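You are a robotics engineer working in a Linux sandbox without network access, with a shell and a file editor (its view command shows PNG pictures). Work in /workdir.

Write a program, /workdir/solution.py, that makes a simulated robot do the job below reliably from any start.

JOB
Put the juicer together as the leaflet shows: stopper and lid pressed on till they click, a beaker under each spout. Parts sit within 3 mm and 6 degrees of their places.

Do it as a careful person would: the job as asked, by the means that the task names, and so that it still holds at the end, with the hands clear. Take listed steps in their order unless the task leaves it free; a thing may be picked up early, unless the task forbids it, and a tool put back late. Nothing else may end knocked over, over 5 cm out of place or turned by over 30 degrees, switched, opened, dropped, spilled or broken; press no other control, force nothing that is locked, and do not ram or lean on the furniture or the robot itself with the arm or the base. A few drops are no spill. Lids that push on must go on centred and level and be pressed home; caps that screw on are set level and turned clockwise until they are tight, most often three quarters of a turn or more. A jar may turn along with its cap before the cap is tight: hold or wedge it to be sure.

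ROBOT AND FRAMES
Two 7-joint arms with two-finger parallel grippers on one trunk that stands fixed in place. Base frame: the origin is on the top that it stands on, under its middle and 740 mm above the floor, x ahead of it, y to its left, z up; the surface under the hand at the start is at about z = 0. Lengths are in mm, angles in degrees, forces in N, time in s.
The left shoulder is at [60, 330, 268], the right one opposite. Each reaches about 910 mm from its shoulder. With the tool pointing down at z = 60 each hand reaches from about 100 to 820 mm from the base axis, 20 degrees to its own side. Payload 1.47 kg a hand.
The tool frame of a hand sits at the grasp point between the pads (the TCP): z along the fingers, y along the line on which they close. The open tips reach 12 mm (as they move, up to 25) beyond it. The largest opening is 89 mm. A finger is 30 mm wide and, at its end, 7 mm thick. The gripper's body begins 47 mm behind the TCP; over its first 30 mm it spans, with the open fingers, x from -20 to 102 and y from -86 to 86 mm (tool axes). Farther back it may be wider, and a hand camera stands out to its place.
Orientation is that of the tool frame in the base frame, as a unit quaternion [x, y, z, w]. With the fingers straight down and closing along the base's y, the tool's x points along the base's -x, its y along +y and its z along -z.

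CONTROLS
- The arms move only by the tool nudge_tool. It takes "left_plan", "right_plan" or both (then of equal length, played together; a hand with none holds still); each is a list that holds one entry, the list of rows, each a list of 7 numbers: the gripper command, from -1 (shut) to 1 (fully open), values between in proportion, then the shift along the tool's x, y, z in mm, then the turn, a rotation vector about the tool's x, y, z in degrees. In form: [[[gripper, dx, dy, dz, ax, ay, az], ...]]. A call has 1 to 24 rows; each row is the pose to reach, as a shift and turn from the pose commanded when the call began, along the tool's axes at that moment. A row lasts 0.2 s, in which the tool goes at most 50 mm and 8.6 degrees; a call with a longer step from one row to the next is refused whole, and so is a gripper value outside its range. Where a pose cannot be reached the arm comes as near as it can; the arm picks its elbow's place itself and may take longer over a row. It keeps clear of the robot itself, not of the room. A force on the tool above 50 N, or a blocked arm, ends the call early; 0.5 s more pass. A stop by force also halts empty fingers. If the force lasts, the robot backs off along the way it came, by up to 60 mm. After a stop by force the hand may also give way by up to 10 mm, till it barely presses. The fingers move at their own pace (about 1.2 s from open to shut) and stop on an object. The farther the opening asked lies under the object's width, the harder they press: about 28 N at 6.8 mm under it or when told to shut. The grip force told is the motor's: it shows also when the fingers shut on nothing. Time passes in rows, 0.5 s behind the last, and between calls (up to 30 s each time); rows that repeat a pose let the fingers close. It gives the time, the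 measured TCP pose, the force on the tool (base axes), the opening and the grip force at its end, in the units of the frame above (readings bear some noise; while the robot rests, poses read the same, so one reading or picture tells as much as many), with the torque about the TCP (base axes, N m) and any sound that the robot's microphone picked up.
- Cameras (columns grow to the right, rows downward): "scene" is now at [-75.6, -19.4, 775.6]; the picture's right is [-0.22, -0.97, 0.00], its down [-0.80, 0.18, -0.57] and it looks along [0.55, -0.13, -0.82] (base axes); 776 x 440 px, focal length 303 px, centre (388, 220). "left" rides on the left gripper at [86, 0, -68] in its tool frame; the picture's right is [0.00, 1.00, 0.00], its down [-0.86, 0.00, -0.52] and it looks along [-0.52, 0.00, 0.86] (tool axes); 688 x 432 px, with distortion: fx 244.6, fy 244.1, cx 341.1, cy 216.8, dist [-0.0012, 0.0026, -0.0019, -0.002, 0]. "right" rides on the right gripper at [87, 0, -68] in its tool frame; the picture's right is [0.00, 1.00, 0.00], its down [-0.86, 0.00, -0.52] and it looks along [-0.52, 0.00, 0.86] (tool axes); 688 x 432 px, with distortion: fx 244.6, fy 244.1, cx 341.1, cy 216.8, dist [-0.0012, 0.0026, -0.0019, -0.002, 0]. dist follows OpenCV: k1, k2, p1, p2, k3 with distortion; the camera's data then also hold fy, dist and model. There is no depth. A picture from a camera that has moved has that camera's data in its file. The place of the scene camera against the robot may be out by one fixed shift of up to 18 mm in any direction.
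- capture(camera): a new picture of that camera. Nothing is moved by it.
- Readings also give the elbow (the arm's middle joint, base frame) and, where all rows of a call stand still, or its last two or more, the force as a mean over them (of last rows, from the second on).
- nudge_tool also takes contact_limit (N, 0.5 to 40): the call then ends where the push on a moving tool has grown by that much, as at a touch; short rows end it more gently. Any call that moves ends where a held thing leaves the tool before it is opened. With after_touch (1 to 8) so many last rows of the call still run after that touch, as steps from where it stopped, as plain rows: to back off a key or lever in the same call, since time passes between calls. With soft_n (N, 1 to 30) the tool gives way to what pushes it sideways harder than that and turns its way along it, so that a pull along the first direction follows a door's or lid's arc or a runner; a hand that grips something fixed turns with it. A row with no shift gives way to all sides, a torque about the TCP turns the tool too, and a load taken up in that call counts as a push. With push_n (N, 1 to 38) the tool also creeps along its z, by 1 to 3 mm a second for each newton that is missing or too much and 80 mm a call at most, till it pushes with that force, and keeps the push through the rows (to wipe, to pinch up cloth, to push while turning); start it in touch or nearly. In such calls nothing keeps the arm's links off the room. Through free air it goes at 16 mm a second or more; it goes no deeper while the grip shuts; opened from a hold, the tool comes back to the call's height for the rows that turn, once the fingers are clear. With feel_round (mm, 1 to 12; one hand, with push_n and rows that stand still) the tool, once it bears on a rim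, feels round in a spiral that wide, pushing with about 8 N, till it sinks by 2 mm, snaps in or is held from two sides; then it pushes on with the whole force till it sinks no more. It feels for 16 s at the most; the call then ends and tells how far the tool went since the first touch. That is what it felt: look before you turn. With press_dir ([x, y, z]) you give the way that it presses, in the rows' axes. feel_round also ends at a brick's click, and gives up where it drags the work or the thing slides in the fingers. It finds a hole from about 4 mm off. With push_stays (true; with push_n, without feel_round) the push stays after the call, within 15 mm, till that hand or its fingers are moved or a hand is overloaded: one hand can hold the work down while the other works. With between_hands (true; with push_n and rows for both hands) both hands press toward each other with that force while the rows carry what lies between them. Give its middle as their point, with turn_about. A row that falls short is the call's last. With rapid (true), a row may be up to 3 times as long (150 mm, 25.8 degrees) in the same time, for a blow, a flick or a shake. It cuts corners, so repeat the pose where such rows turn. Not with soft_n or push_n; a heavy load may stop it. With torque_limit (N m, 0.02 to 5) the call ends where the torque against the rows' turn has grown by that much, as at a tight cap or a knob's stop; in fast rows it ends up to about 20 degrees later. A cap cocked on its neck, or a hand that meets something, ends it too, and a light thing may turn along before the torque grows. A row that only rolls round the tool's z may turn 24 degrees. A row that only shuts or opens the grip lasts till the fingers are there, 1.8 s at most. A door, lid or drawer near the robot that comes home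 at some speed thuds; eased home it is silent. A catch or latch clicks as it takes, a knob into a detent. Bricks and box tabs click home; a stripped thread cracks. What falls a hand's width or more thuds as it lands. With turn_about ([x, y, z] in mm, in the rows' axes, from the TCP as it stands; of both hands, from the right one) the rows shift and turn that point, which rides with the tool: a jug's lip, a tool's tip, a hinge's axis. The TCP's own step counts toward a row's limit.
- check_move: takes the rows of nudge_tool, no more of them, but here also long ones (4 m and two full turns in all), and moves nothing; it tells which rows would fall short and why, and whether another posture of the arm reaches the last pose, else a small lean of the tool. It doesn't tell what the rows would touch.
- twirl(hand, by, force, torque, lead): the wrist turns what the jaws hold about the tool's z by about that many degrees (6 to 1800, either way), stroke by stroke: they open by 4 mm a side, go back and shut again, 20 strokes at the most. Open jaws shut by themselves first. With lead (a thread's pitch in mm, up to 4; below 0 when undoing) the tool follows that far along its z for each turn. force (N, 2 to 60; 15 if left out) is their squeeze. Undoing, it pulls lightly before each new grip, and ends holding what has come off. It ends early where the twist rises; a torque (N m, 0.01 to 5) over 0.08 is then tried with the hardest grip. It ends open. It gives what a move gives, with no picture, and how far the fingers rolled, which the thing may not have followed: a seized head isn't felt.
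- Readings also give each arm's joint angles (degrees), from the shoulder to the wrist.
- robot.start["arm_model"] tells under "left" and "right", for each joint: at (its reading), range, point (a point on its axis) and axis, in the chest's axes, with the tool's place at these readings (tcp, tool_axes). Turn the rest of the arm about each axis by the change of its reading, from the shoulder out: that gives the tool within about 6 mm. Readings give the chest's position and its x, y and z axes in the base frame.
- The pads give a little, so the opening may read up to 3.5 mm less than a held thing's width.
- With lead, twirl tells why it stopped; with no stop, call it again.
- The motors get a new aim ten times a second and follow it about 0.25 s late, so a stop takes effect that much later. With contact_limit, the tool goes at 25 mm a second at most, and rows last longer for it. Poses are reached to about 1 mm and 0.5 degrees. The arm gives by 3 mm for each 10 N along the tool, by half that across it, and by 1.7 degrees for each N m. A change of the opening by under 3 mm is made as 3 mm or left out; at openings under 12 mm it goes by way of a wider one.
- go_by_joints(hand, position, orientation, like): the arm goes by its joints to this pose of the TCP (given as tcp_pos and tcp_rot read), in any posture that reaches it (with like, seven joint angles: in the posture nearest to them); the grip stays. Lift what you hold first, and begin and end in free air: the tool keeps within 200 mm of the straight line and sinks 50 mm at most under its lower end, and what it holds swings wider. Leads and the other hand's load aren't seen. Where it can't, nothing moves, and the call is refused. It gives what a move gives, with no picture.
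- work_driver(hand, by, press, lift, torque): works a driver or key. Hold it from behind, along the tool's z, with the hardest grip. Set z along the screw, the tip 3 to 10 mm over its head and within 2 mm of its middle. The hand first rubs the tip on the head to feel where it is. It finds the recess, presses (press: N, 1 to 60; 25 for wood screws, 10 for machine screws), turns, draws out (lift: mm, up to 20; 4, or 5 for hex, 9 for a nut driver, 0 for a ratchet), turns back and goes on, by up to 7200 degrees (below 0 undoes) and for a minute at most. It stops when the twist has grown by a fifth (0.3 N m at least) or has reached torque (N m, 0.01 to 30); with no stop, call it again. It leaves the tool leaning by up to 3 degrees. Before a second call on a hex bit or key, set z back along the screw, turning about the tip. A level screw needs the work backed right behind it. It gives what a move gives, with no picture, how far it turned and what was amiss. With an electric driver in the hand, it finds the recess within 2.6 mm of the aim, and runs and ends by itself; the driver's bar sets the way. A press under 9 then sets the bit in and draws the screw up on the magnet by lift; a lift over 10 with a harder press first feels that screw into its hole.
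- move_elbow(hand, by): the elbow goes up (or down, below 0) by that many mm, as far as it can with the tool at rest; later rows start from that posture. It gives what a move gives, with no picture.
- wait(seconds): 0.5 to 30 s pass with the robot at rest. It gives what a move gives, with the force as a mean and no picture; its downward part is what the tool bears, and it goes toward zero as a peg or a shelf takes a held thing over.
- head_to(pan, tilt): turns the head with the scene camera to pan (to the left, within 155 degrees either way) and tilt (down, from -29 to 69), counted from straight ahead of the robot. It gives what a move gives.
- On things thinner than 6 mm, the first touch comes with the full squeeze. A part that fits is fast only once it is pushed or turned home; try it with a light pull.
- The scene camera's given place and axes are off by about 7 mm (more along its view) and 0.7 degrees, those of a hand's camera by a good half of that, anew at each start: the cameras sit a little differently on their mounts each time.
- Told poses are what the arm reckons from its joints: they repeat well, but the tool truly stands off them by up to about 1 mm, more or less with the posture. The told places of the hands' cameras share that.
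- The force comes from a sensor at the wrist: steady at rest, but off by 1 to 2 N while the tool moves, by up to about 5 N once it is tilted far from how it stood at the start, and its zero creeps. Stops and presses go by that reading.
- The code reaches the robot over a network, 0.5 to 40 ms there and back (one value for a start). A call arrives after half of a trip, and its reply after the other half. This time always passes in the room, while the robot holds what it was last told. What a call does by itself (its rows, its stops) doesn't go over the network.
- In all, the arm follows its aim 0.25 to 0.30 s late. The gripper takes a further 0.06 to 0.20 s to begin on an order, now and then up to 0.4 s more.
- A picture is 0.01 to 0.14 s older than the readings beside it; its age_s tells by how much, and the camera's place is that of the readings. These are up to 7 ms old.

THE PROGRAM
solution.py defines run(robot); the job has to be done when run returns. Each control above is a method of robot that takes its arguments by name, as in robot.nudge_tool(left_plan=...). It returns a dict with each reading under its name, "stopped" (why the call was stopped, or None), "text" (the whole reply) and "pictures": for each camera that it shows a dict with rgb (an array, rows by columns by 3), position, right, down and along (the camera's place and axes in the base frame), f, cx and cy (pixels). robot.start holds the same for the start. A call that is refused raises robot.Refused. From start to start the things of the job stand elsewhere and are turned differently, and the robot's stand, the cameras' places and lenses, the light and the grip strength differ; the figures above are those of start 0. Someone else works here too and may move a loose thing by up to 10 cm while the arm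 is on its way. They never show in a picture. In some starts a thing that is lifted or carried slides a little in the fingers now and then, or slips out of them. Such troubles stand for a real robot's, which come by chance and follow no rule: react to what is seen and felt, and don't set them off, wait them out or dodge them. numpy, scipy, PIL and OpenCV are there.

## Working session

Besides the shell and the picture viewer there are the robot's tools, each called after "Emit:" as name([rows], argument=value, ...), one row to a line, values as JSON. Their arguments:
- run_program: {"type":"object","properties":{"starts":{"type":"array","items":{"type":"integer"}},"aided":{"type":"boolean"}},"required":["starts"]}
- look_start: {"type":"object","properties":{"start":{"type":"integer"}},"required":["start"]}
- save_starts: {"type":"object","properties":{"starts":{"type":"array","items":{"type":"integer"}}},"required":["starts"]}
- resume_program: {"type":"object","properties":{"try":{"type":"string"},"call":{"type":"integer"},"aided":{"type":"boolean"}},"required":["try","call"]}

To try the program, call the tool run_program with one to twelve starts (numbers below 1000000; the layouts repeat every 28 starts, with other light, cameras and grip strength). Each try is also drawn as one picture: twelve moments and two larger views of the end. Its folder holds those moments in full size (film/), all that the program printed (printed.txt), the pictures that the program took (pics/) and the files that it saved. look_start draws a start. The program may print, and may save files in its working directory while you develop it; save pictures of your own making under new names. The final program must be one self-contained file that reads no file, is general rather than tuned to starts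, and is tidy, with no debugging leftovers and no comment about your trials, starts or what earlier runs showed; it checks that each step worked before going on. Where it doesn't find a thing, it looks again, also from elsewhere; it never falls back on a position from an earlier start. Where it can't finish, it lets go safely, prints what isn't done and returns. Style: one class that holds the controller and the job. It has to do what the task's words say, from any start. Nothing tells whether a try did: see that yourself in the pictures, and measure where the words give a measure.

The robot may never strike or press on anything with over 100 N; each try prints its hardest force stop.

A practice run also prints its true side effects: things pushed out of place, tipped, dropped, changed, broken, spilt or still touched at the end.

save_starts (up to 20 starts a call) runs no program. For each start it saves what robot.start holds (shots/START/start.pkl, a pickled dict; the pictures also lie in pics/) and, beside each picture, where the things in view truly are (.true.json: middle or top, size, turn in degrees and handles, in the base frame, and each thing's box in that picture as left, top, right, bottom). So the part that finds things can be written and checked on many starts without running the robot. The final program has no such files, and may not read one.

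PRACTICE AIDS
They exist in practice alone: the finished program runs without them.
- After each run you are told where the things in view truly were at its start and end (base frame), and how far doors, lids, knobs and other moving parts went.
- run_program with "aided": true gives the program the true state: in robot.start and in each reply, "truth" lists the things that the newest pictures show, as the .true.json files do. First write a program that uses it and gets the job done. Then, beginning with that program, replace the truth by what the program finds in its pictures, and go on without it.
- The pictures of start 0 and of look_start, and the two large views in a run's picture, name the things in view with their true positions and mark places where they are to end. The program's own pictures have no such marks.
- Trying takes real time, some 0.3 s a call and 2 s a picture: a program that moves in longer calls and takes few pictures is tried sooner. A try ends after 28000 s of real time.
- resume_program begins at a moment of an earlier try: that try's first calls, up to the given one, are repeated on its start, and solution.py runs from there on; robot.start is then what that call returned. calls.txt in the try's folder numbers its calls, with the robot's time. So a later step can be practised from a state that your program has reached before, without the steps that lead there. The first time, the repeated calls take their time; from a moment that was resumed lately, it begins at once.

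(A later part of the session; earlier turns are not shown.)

```bash
cd /workdir && sed -n 1,520p solution.py
```

```text
"""Puts the juicer together as its leaflet shows.

The hand cameras find the parts by their colours and outlines. Every part is looked at again before it is
taken, in the hand, and in its seat. Grasps are chosen by reach and by the room round the hand.
Lengths are in mm, angles in degrees, and poses are 4 x 4 matrices in the base frame.
"""
from contextlib import suppress
from functools import lru_cache
from itertools import product
from types import SimpleNamespace as Record

import cv2
import numpy as np
from scipy import linalg, ndimage
from scipy.spatial.transform import Rotation


# ---------------------------------------------------------------- poses

def pose(position=(0, 0, 0), turn=(0, 0, 0)):
    """Pose(s) from a position and a rotation vector."""
    position, turn = np.broadcast_arrays(np.asarray(position, float), np.asarray(turn, float))
    result = np.zeros(position.shape[:-1] + (4, 4))
    result[..., :3, :3] = Rotation.from_rotvec(turn.reshape(-1, 3), degrees=True).as_matrix().reshape(
        turn.shape + (3,))
    result[..., :3, 3] = position
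    result[..., 3, 3] = 1
    return result


def upright(x=0, y=0, z=0, yaw=0):
    x, y, z, yaw = np.broadcast_arrays(x, y, z, yaw)
    return pose(np.stack([x, y, z], -1), np.stack([0 * yaw, 0 * yaw, yaw], -1))


def raised(frame, height):
    return upright(z=height) @ frame


def inverse(frame):
    return np.linalg.inv(frame)


def twist(frame):
    """Position and rotation vector of a pose, as six numbers."""
    return np.r_[frame[:3, 3], Rotation.from_matrix(frame[:3, :3]).as_rotvec(degrees=True)]


def carry(frame, points):
    """Points given in a frame (or in each of several), seen from outside."""
    return points @ np.swapaxes(frame[..., :3, :3], -1, -2) + frame[..., None, :3, 3]


def level_axes(frame, point):
    """The base's axes at a point, seen from a frame."""
    return inverse(frame) @ pose(point)


def yaw_of(frame):
    return np.degrees(np.arctan2(frame[..., 1, 0], frame[..., 0, 0]))


def tilt_of(frame):
    return np.degrees(np.arccos(np.clip(frame[2, 2], -1, 1)))


def wrap(angle, period=360):
    return (angle + period / 2) % period - period / 2


def norm(vectors):
    return np.linalg.norm(vectors, axis=-1)


def in_lots(items, size):
    return [items[start:start + size] for start in range(0, len(items), size)]


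def circle(radius, z, x=0, y=0, count=36):
    angle = np.linspace(0, 2 * np.pi, count, endpoint=False)
    return np.c_[x + radius * np.cos(angle), y + radius * np.sin(angle), np.full(count, z)]


def corners(box):
    return np.array([[x, y, z] for x in box[0:2] for y in box[2:4] for z in box[4:6]], float)


# ---------------------------------------------------------------- the parts

def shape(lathes, boxes=(), spots=(), flanks=(), lines=()):
    """A part as turned profiles (x, y, [(radius, height), ...]), boxes, and spots of colour when it stands or lies."""
    walls = [(x, y, *a, *b) for x, y, profile in lathes for a, b in zip(profile, profile[1:])]
    rings = [(x, y, *point) for x, y, profile in lathes for point in dict.fromkeys(profile) if point[0]]
    lines = list(lines) + [(c[i], c[i | bit]) for c in map(corners, boxes)
                           for i in range(8) for bit in (1, 2, 4) if not i & bit]
    return Record(walls=walls, rings=rings, lines=lines, boxes=list(boxes), spots=spots, flanks=flanks or spots)


def streak(start, end, count):
    return np.linspace(start, end, count)


# A part's frame stands under its axis. The tower of the base, the key of the bowl and the tab of the lid
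# lie along +y, the juice spout along +x and the wipers of the cage along x.
SHAPES = {
    'base': shape([(0, 0, [(73, 0), (74, 82), (65.5, 118), (65.5, 126), (61.5, 126), (58.6, 118), (0, 118)]),
                   (0, 0, [(6.6, 118), (6.6, 148), (0, 148)])],
                  [(-17, 17, 66, 87.7, 118, 198), (-15, 15, 74, 86, 20, 118)],
                  [('red', circle(35, 119, count=16)), ('dark', streak((-12, 83, 199), (12, 83, 199), 8))]
                  + [(name, streak((0, 77, 135), (0, 77, 190), 8)) for name in ('dark', 'red')]),
    'bowl': shape([(0, 0, [(8.3, 4), (54.4, 4), (56.4, 62), (59.5, 62), (57.8, 0)]),
                   (87, 0, [(10.5, 27), (10.5, 40.2), (7.8, 40.2), (7.8, 27)])],
                  [(-4.5, 4.5, 59.4, 75.3, 8, 54.7), (-105, -59.4, -15, 15, 9, 31)],
                  [('dark', streak((-70, 0, 32), (-100, 0, 32), 6)), ('dark', streak((0, 65, 55), (0, 71, 55), 3)),
                   ('dark', streak((66, 0, 28), (102, 0, 28), 6)), ('glass', circle(30, 5, count=12))]),
    'stopper': shape([(0, 0, [(0, 0), (6, 0), (6.5, 10), (10.9, 10), (10.8, 25.5), (0, 25.5)])],
                     spots=[('orange', circle(6, 26, count=8)), ('orange', circle(11.2, 18, count=8))]),
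    'cage': shape([(0, 0, [(53.4, 55), (53.6, 71), (50.3, 71), (49.3, 55)]),
                   (0, 0, [(51.5, 0), (53, 8.7), (46.9, 8.7), (46.7, 0)])],
                  spots=[('white', circle(52, 71.1, count=24))]
                  + [('orange', streak((x, 0, 14), (x, 0, 50), 12)) for x in (-50, 50)],
                  lines=[carry(upright(yaw=yaw), np.array([(50, y, 12), (50, y, 52)]))
                         for yaw in range(0, 360, 60) for y in (-3.5, 3.5)]),
    'strainer': shape([(0, 0, [(31.2, 0), (47.6, 65.8), (47.7, 85), (43.8, 85), (44, 65.8), (29.3, 0)])],
                      spots=[('brown', circle(45.7, 85.1))]),
    'auger': shape([(0, 0, [(0, 0), (23.4, 0), (36, 52), (8.9, 72), (9, 96.5), (0, 98)])],
                   spots=[('dark', circle(24, 62, count=16))]),
    'lid': shape([(0, 0, [(64.5, 0), (60.1, 52.6), (0, 52.6)]),
                  (0, -28, [(23.1, 52.6), (23.2, 115), (20.7, 115)])],
                 [(-4.5, 4.5, 64, 75.6, 4, 22)],
                 [('red', streak((0, 67, 22.1), (0, 73, 22.1), 4)), ('glass', circle(45, 53, count=12))]),
    'pusher': shape([(0, 0, [(0, 0), (18.1, 0), (19.4, 60), (24.8, 60), (24.5, 77.3), (0, 77.3)])],
                    spots=[('dark', circle(r, z, count=12)) for r, z in ((20, 78), (25, 68), (19.5, 25))]),
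    'beaker': shape([(0, 0, [(0, 0), (25.6, 0), (28.6, 100), (25.8, 100), (23, 4), (0, 4)])],
                    spots=[('white', circle(27.2, 100.1))], flanks=[('white', circle(29, z)) for z in (30, 70)]),
    'holder': shape([], [(-22.5, 22.5, -22.5, 22.5, 0, 16)], [('white', circle(16, 16.1, count=12))]),
    'leaflet': shape([], [(0, 1, -210, 210, 0, 301)]),
}

# The outline of the wide open fingers in the tool's frame, by which a hand camera is set true.
SHAPES['fingers'] = shape([], lines=[np.multiply(line, (1, side, 1)) for side in (-1, 1) for line in (
    [(-14.5, 44.5, 8), (-14.5, 44.5, -23)], [(-12, 44.5, 10.2), (12, 44.5, 10.2)], [(15, 52, 10), (15, 52, -3)],
    [(15, 52.8, -7), (15, 52.8, -26)], [(-15, 48, -28.4), (-15, 51, -28.4)])])

# The circle by which a part is first spotted: its height and radius, and a colour and the radius it shows at.
MARKS = {
    'base': (126, 65, 'red', 35), 'bowl': (4, 54.4, 'glass', 30), 'stopper': (25.5, 10.8, 'orange', 6),
    'cage': (71, 52, 'white', 52), 'strainer': (85, 45.7, 'brown', 45.7), 'auger': (52, 36, 'dark', 24),
    'lid': (52.6, 60, 'glass', 45), 'pusher': (77.3, 24.5, 'dark', 16), 'beaker': (100, 27.2, 'white', 27.2),
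    'holder': (16, 24, 'white', 16),
}

# What a hand has to keep clear of: tubes (x, y, inner and outer radius, z from, to) and boxes.
SOLIDS = {
    'base': ([(0, 0, 0, 74, 0, 92), (0, 0, 0, 71, 92, 108), (0, 0, 0, 67, 108, 126), (0, 0, 0, 7, 126, 148)],
             [(-17, 17, 66, 88, 20, 198), (-25, 25, -86, -66, 20, 66)]),
    'bowl': ([(0, 0, 55.5, 59.5, 0, 62), (0, 0, 0, 58, 0, 4), (87, 0, 0, 10.5, 27, 40)],
             [(-4.5, 4.5, 59, 75.5, 8, 55), (-105, -59, -15, 15, 9, 31), (59, 107, -9.5, 9.5, 8.5, 27.5)]),
    'stopper': ([(0, 0, 0, 11, 0, 26)], []),
    'cage': ([(0, 0, 49.5, 53.6, 0, 71)], []),
    'strainer': ([(0, 0, 43.8, 47.7, 50, 85), (0, 0, 0, 43, 28, 50), (0, 0, 0, 37, 0, 28)], []),
    'auger': ([(0, 0, 0, 9, 70, 98), (0, 0, 0, 24, 60, 70), (0, 0, 0, 37, 0, 60)], []),
    'lid': ([(0, -28, 0, 23.2, 52, 115), (0, 0, 56.5, 63, 0, 49), (0, 0, 0, 60.5, 49, 52.6)],
            [(-4.5, 4.5, 60, 76, 0, 22)]),
    'pusher': ([(0, 0, 0, 25, 60, 78), (0, 0, 0, 19.5, 0, 60)], []),
    'beaker': ([(0, 0, 25.6, 28.6, 0, 100)], []),
    'holder': ([], [(-22.5, 22.5, -22.5, 22.5, 0, 16)]),
    'leaflet': ([], [(-4, 170, -212, 212, -3, 305)]),
    'column': ([(0, 0, 0, 80, 0, 210)], []),
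    'post': ([(0, 0, 0, 47, 0, 105), (0, 0, 0, 26, 105, 800)], []),
}


def hold(height, depth, gaps, leans, radius=0, y=0):
    """A way to hold a part: across it, or by a pinch at some radius, with the hand leaning either way from its axis.

    The gaps are the width between the pads and the openings to come and to leave with.
    """
    return Record(at=(0, y, height), depth=depth, width=gaps[0], come=gaps[1], leave=gaps[2],
                  leans=sorted({side * lean for lean in leans for side in (-1, 1)}), radii=sorted({-radius, radius}))


# How a part is taken.
GRIPS = {
    'bowl': hold(52, 20, (5.5, 24, 17), (0, 15), radius=56.7),
    'stopper': hold(19, 13, (21.5, 40, 31), (0, 15, 30, 45)),
    'cage': hold(63, 16, (6, 22, 16), (0, 10), radius=50.7),
    'strainer': hold(78, 14, (6, 22, 16), (0, 8), radius=44.4),
    'auger': hold(88, 19, (18, 38, 30), (0, 15, 30, 45, 65, 85)),
    'lid': hold(100, 30, (47, 68, 60), (0, 15, 30, 45, 65), y=-28),
    'pusher': hold(69, 26, (49, 68, 62), (0, 15, 30, 45, 65)),
    'beaker': hold(87, 26, (56, 74, 68), (0, 15, 30, 45, 60, 75)),
}

# And how when it has fallen over.
FALLEN_GRIPS = {
    'bowl': [hold(52, 20, (5.5, 24, 17), (0, 15, 30, 45), radius=56.7)],
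    'stopper': [hold(17, 0, (21.5, 42, 34), (60,)), hold(22, 8, (21.5, 42, 31), (75, 90, 105)),
                hold(9.5, 12, (21.5, 42, 34), (150,))],
    'cage': [hold(63, 16, (7.5, 26, 20), (0, 15, 30, 45), radius=50.7),
             hold(6, 14, (8, 26, 20), (150, 165, 180), radius=49.5)],
    'strainer': [hold(77, 16, (7.5, 26, 20), (0, 15, 30, 45), radius=44.4),
                 hold(6, 20, (71, 89, 85), range(60, 166, 15))],
    'auger': [hold(88, 19, (18, 38, 30), range(30, 106, 15)), hold(45, 20, (72, 89, 85), range(45, 136, 15))],
    'lid': [hold(101, 26, (47, 68, 60), range(45, 106, 15), y=-28),
            hold(10, 20, (8.5, 28, 22), range(135, 181, 15), radius=60)],
    'pusher': [hold(69, 22, (49, 68, 62), range(30, 106, 15)), hold(30, 20, (38, 60, 52), range(60, 151, 15))],
    'beaker': [hold(80, 26, (56, 76, 68), range(30, 91, 15)), hold(40, 26, (54, 76, 68), range(45, 151, 15))],
}

# How a part that has fallen over can lie: two points (radius, height) of its outline that touch the table.
LYING = {
    'stopper': [((10.9, 10), (10.8, 25.5)), ((10.8, 25.5), (0, 25.5))],
    'cage': [((53, 9), (53.6, 71))],
    'strainer': [((31.2, 0), (47.6, 65.8)), ((47.7, 85), (0, 85))],
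    'auger': [((23.4, 0), (37, 50)), ((37, 50), (9, 96))],
    'lid': [((64.5, 0), (60.1, 52.6))],
    'pusher': [((18.1, 0), (24.8, 60)), ((24.5, 77.3), (0, 77.3))],
    'beaker': [((25.6, 0), (28.6, 100))],
}

# How a thing is pushed: the opening, and the force at which the hand gives up.
# A round thing is pushed with the corners of both finger tips, so far behind its axis and so high.
PUSHES = {'beaker': Record(opening=28, force=6, behind=26.2, height=50),
          'base': Record(opening=18, force=36, behind=76.1, height=55),
          'holder': Record(opening=0, force=15)}
RAKING = Record(opening=0, force=8)             # any part that lies where no hand can take it
PUSH_LEANS = np.array([-50, -40, -32, -26, -20, -10, -3, 3, 12, 25, 40, 55, 70])
CLIMB = 0.25                                    # the slope at which the base is pushed, so that it is not pressed down
RIB = 15                                        # how far the rib under the tower stands out from the base
SHOVE = 44                                      # how far a thing may be pushed out of the way

# The leaflet's steps: the part, what it sits on and where, and from how high above that it goes down.
STEPS = (
    ('bowl', 'base', (0, 0, 118), 97), ('stopper', 'bowl', (87, 0, 30), 45), ('cage', 'bowl', (0, 0, 5), 80),
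    ('strainer', 'bowl', (0, 0, 5.3), 92), ('auger', 'base', (0, 0, 123), 105), ('lid', 'bowl', (0, 0, 57.5), 63),
    ('pusher', 'lid', (0, -27, 54.5), 78), ('beaker', 'base', (112.7, 0, 0), 90),
    ('beaker', 'base', (-112.7, 0, 0), 90),
)
LEANING = pose((0, 0, 4), (0, 30, 0))           # a leaflet's sheet, from the middle of its lower edge
MIDDLE = (340, 0)                               # where both hands reach well
PICK_RISE = 90                                  # from how high a hand comes down on a part
TRIES = ((0, 0), (0, 0), (1.5, 0), (-1.5, 0), (0, 1.5), (0, -1.5))      # shifts to try if a part does not go in
DODGE = 4                                       # the lid comes down from so far aside, to keep its rim off the tower
SHOWS = 0.42                                    # the fit from which a part counts as seen
SURVEY = ((450, 90, -90), (450, 380, -90), (450, 690, -90), (330, 720, 90), (330, 400, 90), (330, 60, 90))
SNAP_TRAVEL = {'stopper': 3, 'lid': 3}          # how far above home a part may rest before it clicks
LET_DOWN = {'cage': 4, 'strainer': 2, 'pusher': 8}      # and how far it is let go, as the fingers get no lower
LAID_DOWN = {'stopper': 8}                      # the same where it is laid on its side
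SWINGS = {'cage': 0.01, 'strainer': 0.034}      # the share of the way to the pinch that it swings as it is let go

# The map of the table: its cells, and the height taken for what cannot be seen past.
GROUND = np.s_[-150:800:10, -1250:1000:10]
CLUTTER_TOP = 280

# After what turn about its axis a part looks the same again; the others are round.
PERIOD = {'base': 360, 'bowl': 360, 'lid': 360, 'cage': 180, 'holder': 90}

# Limits of log brightness, log red over green and log blue over green, all against the table's.
COLOURS = {
    'table': ((-0.9, 0.35), (-0.05, 0.045), (-0.07, 0.04)),
    'white': ((-0.45, 1), (0.025, 0.2), (0.035, 0.2)),
    'glass': ((-0.9, -0.25), (-0.03, 0.11), (0.055, 0.22)),
    'dark': ((-4, -0.75), (-0.04, 0.3), (-0.06, 0.3)),
    'red': ((-4, -0.6), (0.42, 3), (-0.2, 0.3)),
    'orange': ((-1.4, 0.1), (0.36, 1.2), (-3, -0.22)),
    'brown': ((-1.7, -0.35), (0.13, 0.54), (-0.7, -0.06)),
}

# How far off a pose may be: three shifts and three turns.
JITTER = (0.4, 0.4, 0.4, 0.06, 0.06, 0.06)      # a told camera pose, from picture to picture
MOUNT = (5, 5, 5, 0.4, 0.4, 0.4)                # a camera on its mount
FINGERS = (0.2, 0.2, 0.4, 0.1, 0.1, 0.1)        # the open fingers in the tool's frame
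STANDING = (10, 10, 0.01, 0.01, 0.01, 10)       # a part on the table
KNOWN = (1, 1, 0.01, 0.01, 0.01, 0.5)           # a part that was measured before
SURVEYED = (1, 1, 0.01, 0.01, 0.01, 0.01)       # the juicer, whose turn was measured from all round
REFOUND = (1, 1, 0.01, 0.01, 0.01, 0.15)        # the same once it has been moved
RIDING = (0.6, 0.6, 0.01, 0.01, 0.01, 0.6)      # one of its parts against the others
SEATED = (2, 2, 2, 1.5, 1.5, 3)                 # a part that was just let go
GRIPPED = (0.8, 0.5, 0.8, 0.7, 0.8, 1)          # a part in the fingers, about the middle of the grip
SLID = (4, 0.6, 4, 1.5, 5, 4)                   # the same after it has slid
SWUNG = (6, 0.6, 6, 2, 25, 8)                   # and after it has swung round
MOVED = (45, 45, 0.01, 0.01, 0.01, 15)          # the juicer after someone has moved it
ASKEW = (8, 8, 10, 10, 10, 10)                  # a part that fell onto its seat

HANDS = {'right': -1, 'left': 1}                # and the side that each is on
OTHER = {'right': 'left', 'left': 'right'}
HEADINGS = np.arange(0, 360, 15)
WIDE = 89                                       # the largest opening
CAMERA = np.array([[86, 0, -68]])               # in the tool's frame
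WRIST = 247                                     # behind the TCP
JOINT_MARGINS = np.array([5, 5, 5, 4, 20, 6, 22])
JOINT_LEVERS = np.array([10, 10, 6, 8, 5, 6, 2.5])      # mm of the hand's way for each degree
LINK_RADII = np.array([56] * 2 + [54] * 3 + [68] + [52] * 2 + [44] * 3 + [52] + [50, 45, 42])
SWINGING, LOWER_ARM = np.s_[3:], np.s_[5:]      # which of those may meet things, and the robot itself
ROOMY = 12                                      # with less room than this, a hand feels its way
SLACKS = (0, 2, 3.5)                            # by how much distances may be cut in a tight spot
UNFIT = 100                                     # the cost of what cannot be done

# How a part is pressed home with the finger tips: the opening, the height of its top and the hand's headings.
PRESSES = {'stopper': (0, 25.5, HEADINGS), 'lid': (54, 52.6, np.array([-100, -90, -80, 80, 90, 100]))}


@lru_cache(maxsize=None)
def part_points(kind):
    """Points round the outside of a part."""
    tubes, boxes = SOLIDS[kind]
    return np.vstack([circle(outer, z, x, y, 16) for x, y, _, outer, z0, z1 in tubes for z in np.linspace(z0, z1, 3)]
                     + [corners(box) for box in boxes])


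def middle(kind, frame):
    """The point half way up a part's axis."""
    return frame[..., :3, 3] + frame[..., :3, 2] * part_points(kind)[:, 2].max() / 2


def is_keyed(kind):
    """Whether a part fits only one way round."""
    return PERIOD.get(kind) == 360


def on_table(kind, frame):
    return middle(kind, frame)[2] < 100


def has_fallen(thing):
    return thing.kind in FALLEN_GRIPS and tilt_of(thing.pose) > 20 and on_table(thing.kind, thing.pose)


def grips_for(part):
    return FALLEN_GRIPS[part.kind] if has_fallen(part) else [GRIPS[part.kind]]


def beaker_places(base):
    return base @ pose([offset for kind, _, offset, _ in STEPS if kind == 'beaker'])


def lying_poses(kind):
    """The poses in which a part can lie on the table with its middle over the origin and its +y side up."""
    for (r0, z0), (r1, z1) in LYING.get(kind, ()):
        frame = pose(turn=(np.degrees(np.arctan2(z1 - z0, r1 - r0)), 0, 0))
        yield upright(0, -middle(kind, frame)[1], -frame[2, :3] @ (0, -r0, z0)) @ frame


def distance(points, kind, frame, far=100):
    """Distance of points from a part, up to a limit; below zero inside."""
    tubes, boxes = SOLIDS[kind]
    local = (points - frame[:3, 3]) @ frame[:3, :3]
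    near = ((local > part_points(kind).min(0) - far) & (local < part_points(kind).max(0) + far)).all(-1)
    x, y, z = local[near].T.astype(np.float32)
    gaps = [[np.maximum(np.hypot(x - cx, y - cy) - outer, inner - np.hypot(x - cx, y - cy) if inner else -99),
             np.maximum(z0 - z, z - z1)] for cx, cy, inner, outer, z0, z1 in tubes]
    gaps += [[np.maximum(low - v, v - high) for v, low, high in zip((x, y, z), box[::2], box[1::2])] for box in boxes]
    result = np.full(near.shape, float(far))
    result[near] = np.min([np.sqrt(sum(np.maximum(g, 0) ** 2 for g in gap)) + np.minimum(np.max(gap, 0), 0)
                           for gap in gaps], 0)
    return result


# ---------------------------------------------------------------- the hand

def tip_reach(gap):
    """How far the finger tips stand beyond the TCP."""
    return 55 * np.sqrt(1 - ((gap / 2 - 9) / 55) ** 2) - 30


def finger_boxes(gap, tip=None):
    half, tip = gap / 2, tip or tip_reach(gap)
    right = [(half, half + 8, tip - 17, tip), (half, half + 10, tip - 40, tip - 17),
             (half, half + 26, tip - 62, tip - 40), (half, half + 44, tip - 85, tip - 62)]
    return [(-15, 15, *sorted((side * a, side * b)), z0, z1) for a, b, z0, z1 in right for side in (-1, 1)]


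def box_points(box, spacing):
    """Points all over a box's faces."""
    axes = [np.linspace(low, high, int(np.ceil((high - low) / spacing)) + 1) for low, high in zip(box[::2], box[1::2])]
    points = np.stack(np.meshgrid(*axes), -1).reshape(-1, 3)
    return points[((points == box[::2]) | (points == box[1::2])).any(1)]


def hand_points(gap, tip=None, spacing=15):
    """Points all over the fingers, the gripper's body, the camera and its bracket, in the tool's frame."""
    housing = [(-22, 22, -54, 54, -75, -46), (-38, 38, -50, 50, -150, -75), (-60, -38, -19, 19, -118, -75),
               (76, 112, -23, 23, -100, -60), (38, 100, -20, 20, -150, -100)]
    return np.vstack([box_points(box, spacing) for box in finger_boxes(gap, tip)]
                     + [box_points(box, 1.3 * spacing) for box in housing])


def tool_pose(position, heading, lean=0):
    """The tool pointing down with its camera looking along a heading; a lean above zero lifts the camera."""
    lean = np.multiply.outer(lean, (0, 1, 0))
    return pose(position) @ upright(yaw=heading) @ pose(turn=lean) @ pose(turn=(0, 180, 0))


def grasps(part):
    """A part's grasps, by lean and radius and then by heading.

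    Each has the tool and the grip's middle in the part's frame, and a cost. The lid's tab should be in view.
    """
    grip = part.grip
    lean, radius, heading = (table.ravel() for table in np.meshgrid(grip.leans, grip.radii, HEADINGS, indexing='ij'))
    pinches = pose(grip.at) @ upright(yaw=heading) @ upright(y=radius)
    tools = pinches @ tool_pose((0, 0, 0), 0, lean) @ upright(z=grip.depth / 2 - tip_reach(grip.width))
    if grip is GRIPS['stopper']:
        tools = raised(tools, 5 * (abs(lean) > 40)) @ upright(z=-2 * (abs(lean) > 40))
    costs = (wrap(lean, 180) / 30) ** 2 * (grip is GRIPS[part.kind] or len(grip.radii) > 1)
    costs += 2.5 * (1 + np.sin(np.radians(heading))) * (part.kind == 'lid')
    return Record(tools=tools, pinches=pinches, leans=lean, costs=costs)


def ways_out(tools, pinches, depth, rise):
    """Ways from grips to where the hand hovers, each as six shifts of which the fourth is clear of the place.

    They begin along the part's axis, back along the tool, and to either side.
    """
    lift = np.array([0, 0, 6.0])
    clear = lift + np.stack([pinches[:, :3, 2] * (depth + 12), tools[:, :3, 2] * -45,
                             pinches[:, :3, 0] * 55, pinches[:, :3, 0] * -55])
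    hover = np.maximum(clear + lift, [-np.inf, -np.inf, rise])
    return np.stack([0 * clear, 0 * clear + lift, (lift + clear) / 2, clear, (clear + hover) / 2, hover], 2)


def pushes(kind, end, headings, lengths):
    """Pushes of a round thing along headings, each with all leans: its poses before and after, and the tool's after."""
    push, frames = PUSHES[kind], upright(*end[:2, 3], 0, headings)[:, None]
    starts = frames @ upright(x=-np.reshape(lengths, (-1, 1))) @ inverse(frames) @ end
    side = np.sign(PUSH_LEANS)
    tools = (frames @ upright(-push.behind, 0, push.height) @ tool_pose((0, 0, 0), 90 + 90 * side, PUSH_LEANS)
             @ upright(-12 * side, 0, 3 - tip_reach(push.opening)))
    return np.repeat(starts[:, 0], len(side), 0), np.tile(end, (tools[..., 0, 0].size, 1, 1)), np.vstack(tools)


# ---------------------------------------------------------------- the arms

def read_arm(start, hand):
    model = start['arm_model'][hand]
    chest = pose(start['chest position'])
    chest[:3, :3] = np.transpose(start['chest axes'])
    tool = pose(model['tcp'])
    tool[:3, :3] = Rotation.from_matrix(np.transpose(model['tool_axes'])).as_matrix()
    axes = np.array(model['axis']) @ chest[:3, :3].T
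    arm = Record(at=np.array(model['at']), limits=np.array(model['range']), tool=chest @ tool,
                 points=carry(chest, np.array(model['point'])), axes=axes / norm(axes)[:, None])
    arm.foot = upright(*arm.points[0, :2])
    arm.parking = tool_pose((250, HANDS[hand] * 740, 420), HANDS[hand] * 150)
    arm.waiting = link_spheres(arm, solve(arm, arm.parking[None])[0])[0]
    return arm


def forward(arm, joints):
    """For rows of joint angles: the tool's pose, and a point and the axis of each joint."""
    frame, points, axes = np.tile(np.eye(4), (len(joints), 1, 1)), [], []
    for point, axis, angle in zip(arm.points, arm.axes, (joints - arm.at).T):
        points.append(carry(frame, point[None])[:, 0])
        axes.append(frame[:, :3, :3] @ axis)
        frame = frame @ pose(point, angle[:, None] * axis) @ pose(-point)
    return frame @ arm.tool, np.stack(points, 1), np.stack(axes, 1)


def solve(arm, targets):
    """Joint angles that reach tool poses with the elbow straight up, and by how much they miss."""
    wrist = targets[:, :3, 3] - WRIST * targets[:, :3, 2] - arm.points[0]
    bearing = np.degrees(np.arctan2(wrist[:, 1], wrist[:, 0]))
    heading = np.degrees(np.arctan2(targets[:, 1, 1], targets[:, 0, 1])) - 90
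    joints = np.tile([0, 0, 0, 100, 0, 80, 0.], (len(targets), 1))
    sense = np.sign(arm.axes[0, 2])
    joints[:, 0], joints[:, 6] = sense * bearing, wrap(sense * (bearing - heading) + 180)
    free = [0, 1, 3, 4, 5, 6]
    for _ in range(16):
        tool, points, axes = forward(arm, joints)
        turn = Rotation.from_matrix(targets[:, :3, :3] @ np.swapaxes(tool[:, :3, :3], 1, 2)).as_rotvec()
        error = np.c_[targets[:, :3, 3] - tool[:, :3, 3], 200 * turn]
        effect = np.concatenate([np.cross(axes, tool[:, None, :3, 3] - points), 200 * axes], 2)[:, free]
        step = np.degrees(np.linalg.solve(effect @ np.swapaxes(effect, 1, 2) + 100 * np.eye(6),
                                          effect @ error[..., None])[..., 0])
        joints[:, free] += step / np.maximum(1, abs(step).max(1) / 25)[:, None]
    joints[:, 6] = wrap(joints[:, 6])
    return joints, norm(error)


def strain(arm, joints, miss):
    """A cost for postures that are stretched, out of reach or near a joint's end."""
    room = np.minimum(joints - arm.limits[:, 0], arm.limits[:, 1] - joints) - JOINT_MARGINS
    stretch = np.maximum(1 - joints[:, 3] / 70, 0)
    return UNFIT * ((miss > 1) | (room < 0).any(1)) + 3 * (np.maximum(1 - room / 15, 0) ** 2).sum(1) + 6 * stretch


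def postures_round(arm, tool):
    """Joint angles that put the tool above and beside a pose, drawn into the arm's reach or, the last, well in."""
    shifts = np.vstack([np.outer([50, 110, 180, 260], (0, 0, 1)), circle(60, 30, count=6), circle(110, 140, count=6),
                        np.outer([430, 500] - tool[2, 3], (0, 0, 1))])
    tools = pose(shifts) @ tool
    wrist = tools[:, :3, 3] - WRIST * tools[:, :3, 2] - arm.points[0]
    out, most = norm(wrist[:, :2]), np.sqrt(np.maximum(680 ** 2 - wrist[:, 2] ** 2, 9e4))
    most[-2:] = 380
    tools[:, :2, 3] += wrist[:, :2] * (np.clip(out, 260, most) / out - 1)[:, None]
    joints, miss = solve(arm, tools)
    within = ((joints > arm.limits[:, 0] + 2) & (joints < arm.limits[:, 1] - 2)).all(1)
    return joints[within & (miss < 1) & (tools[:, 2, 3] < 520)]


def link_spheres(arm, joints):
    """Centres of the spheres, of LINK_RADII, that stand for an arm from shoulder to flange."""
    tool, points, axes = forward(arm, joints)
    shoulder, upper, elbow, wrist = points[:, 1], points[:, 2], points[:, 3], points[:, 4]
    centres = [shoulder + side * axes[:, 1] for side in (-40, 40)]
    centres += [shoulder + share * (upper - shoulder) for share in (0.3, 0.55, 0.8)] + [elbow]
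    forearm = axes[:, 4] * np.sign((arm.points[4] - arm.points[3]) @ arm.axes[4])
    centres += [wrist - back * forearm for back in (300, 240, 180, 120, 60, 0)]
    centres += [tool[:, :3, 3] - back * tool[:, :3, 2] for back in (WRIST, 205, 165)]
    return np.stack(centres, 1)


# ---------------------------------------------------------------- pictures

def project(picture, camera, points):
    """Pixels of points; far outside the picture for what lies behind the camera."""
    local = (points - camera[:3, 3]) @ camera[:3, :3]
    depth = np.maximum(local[..., 2], 1e-3)
    x, y = np.clip(local[..., 0] / depth, -2, 2), np.clip(local[..., 1] / depth, -2, 2)
```

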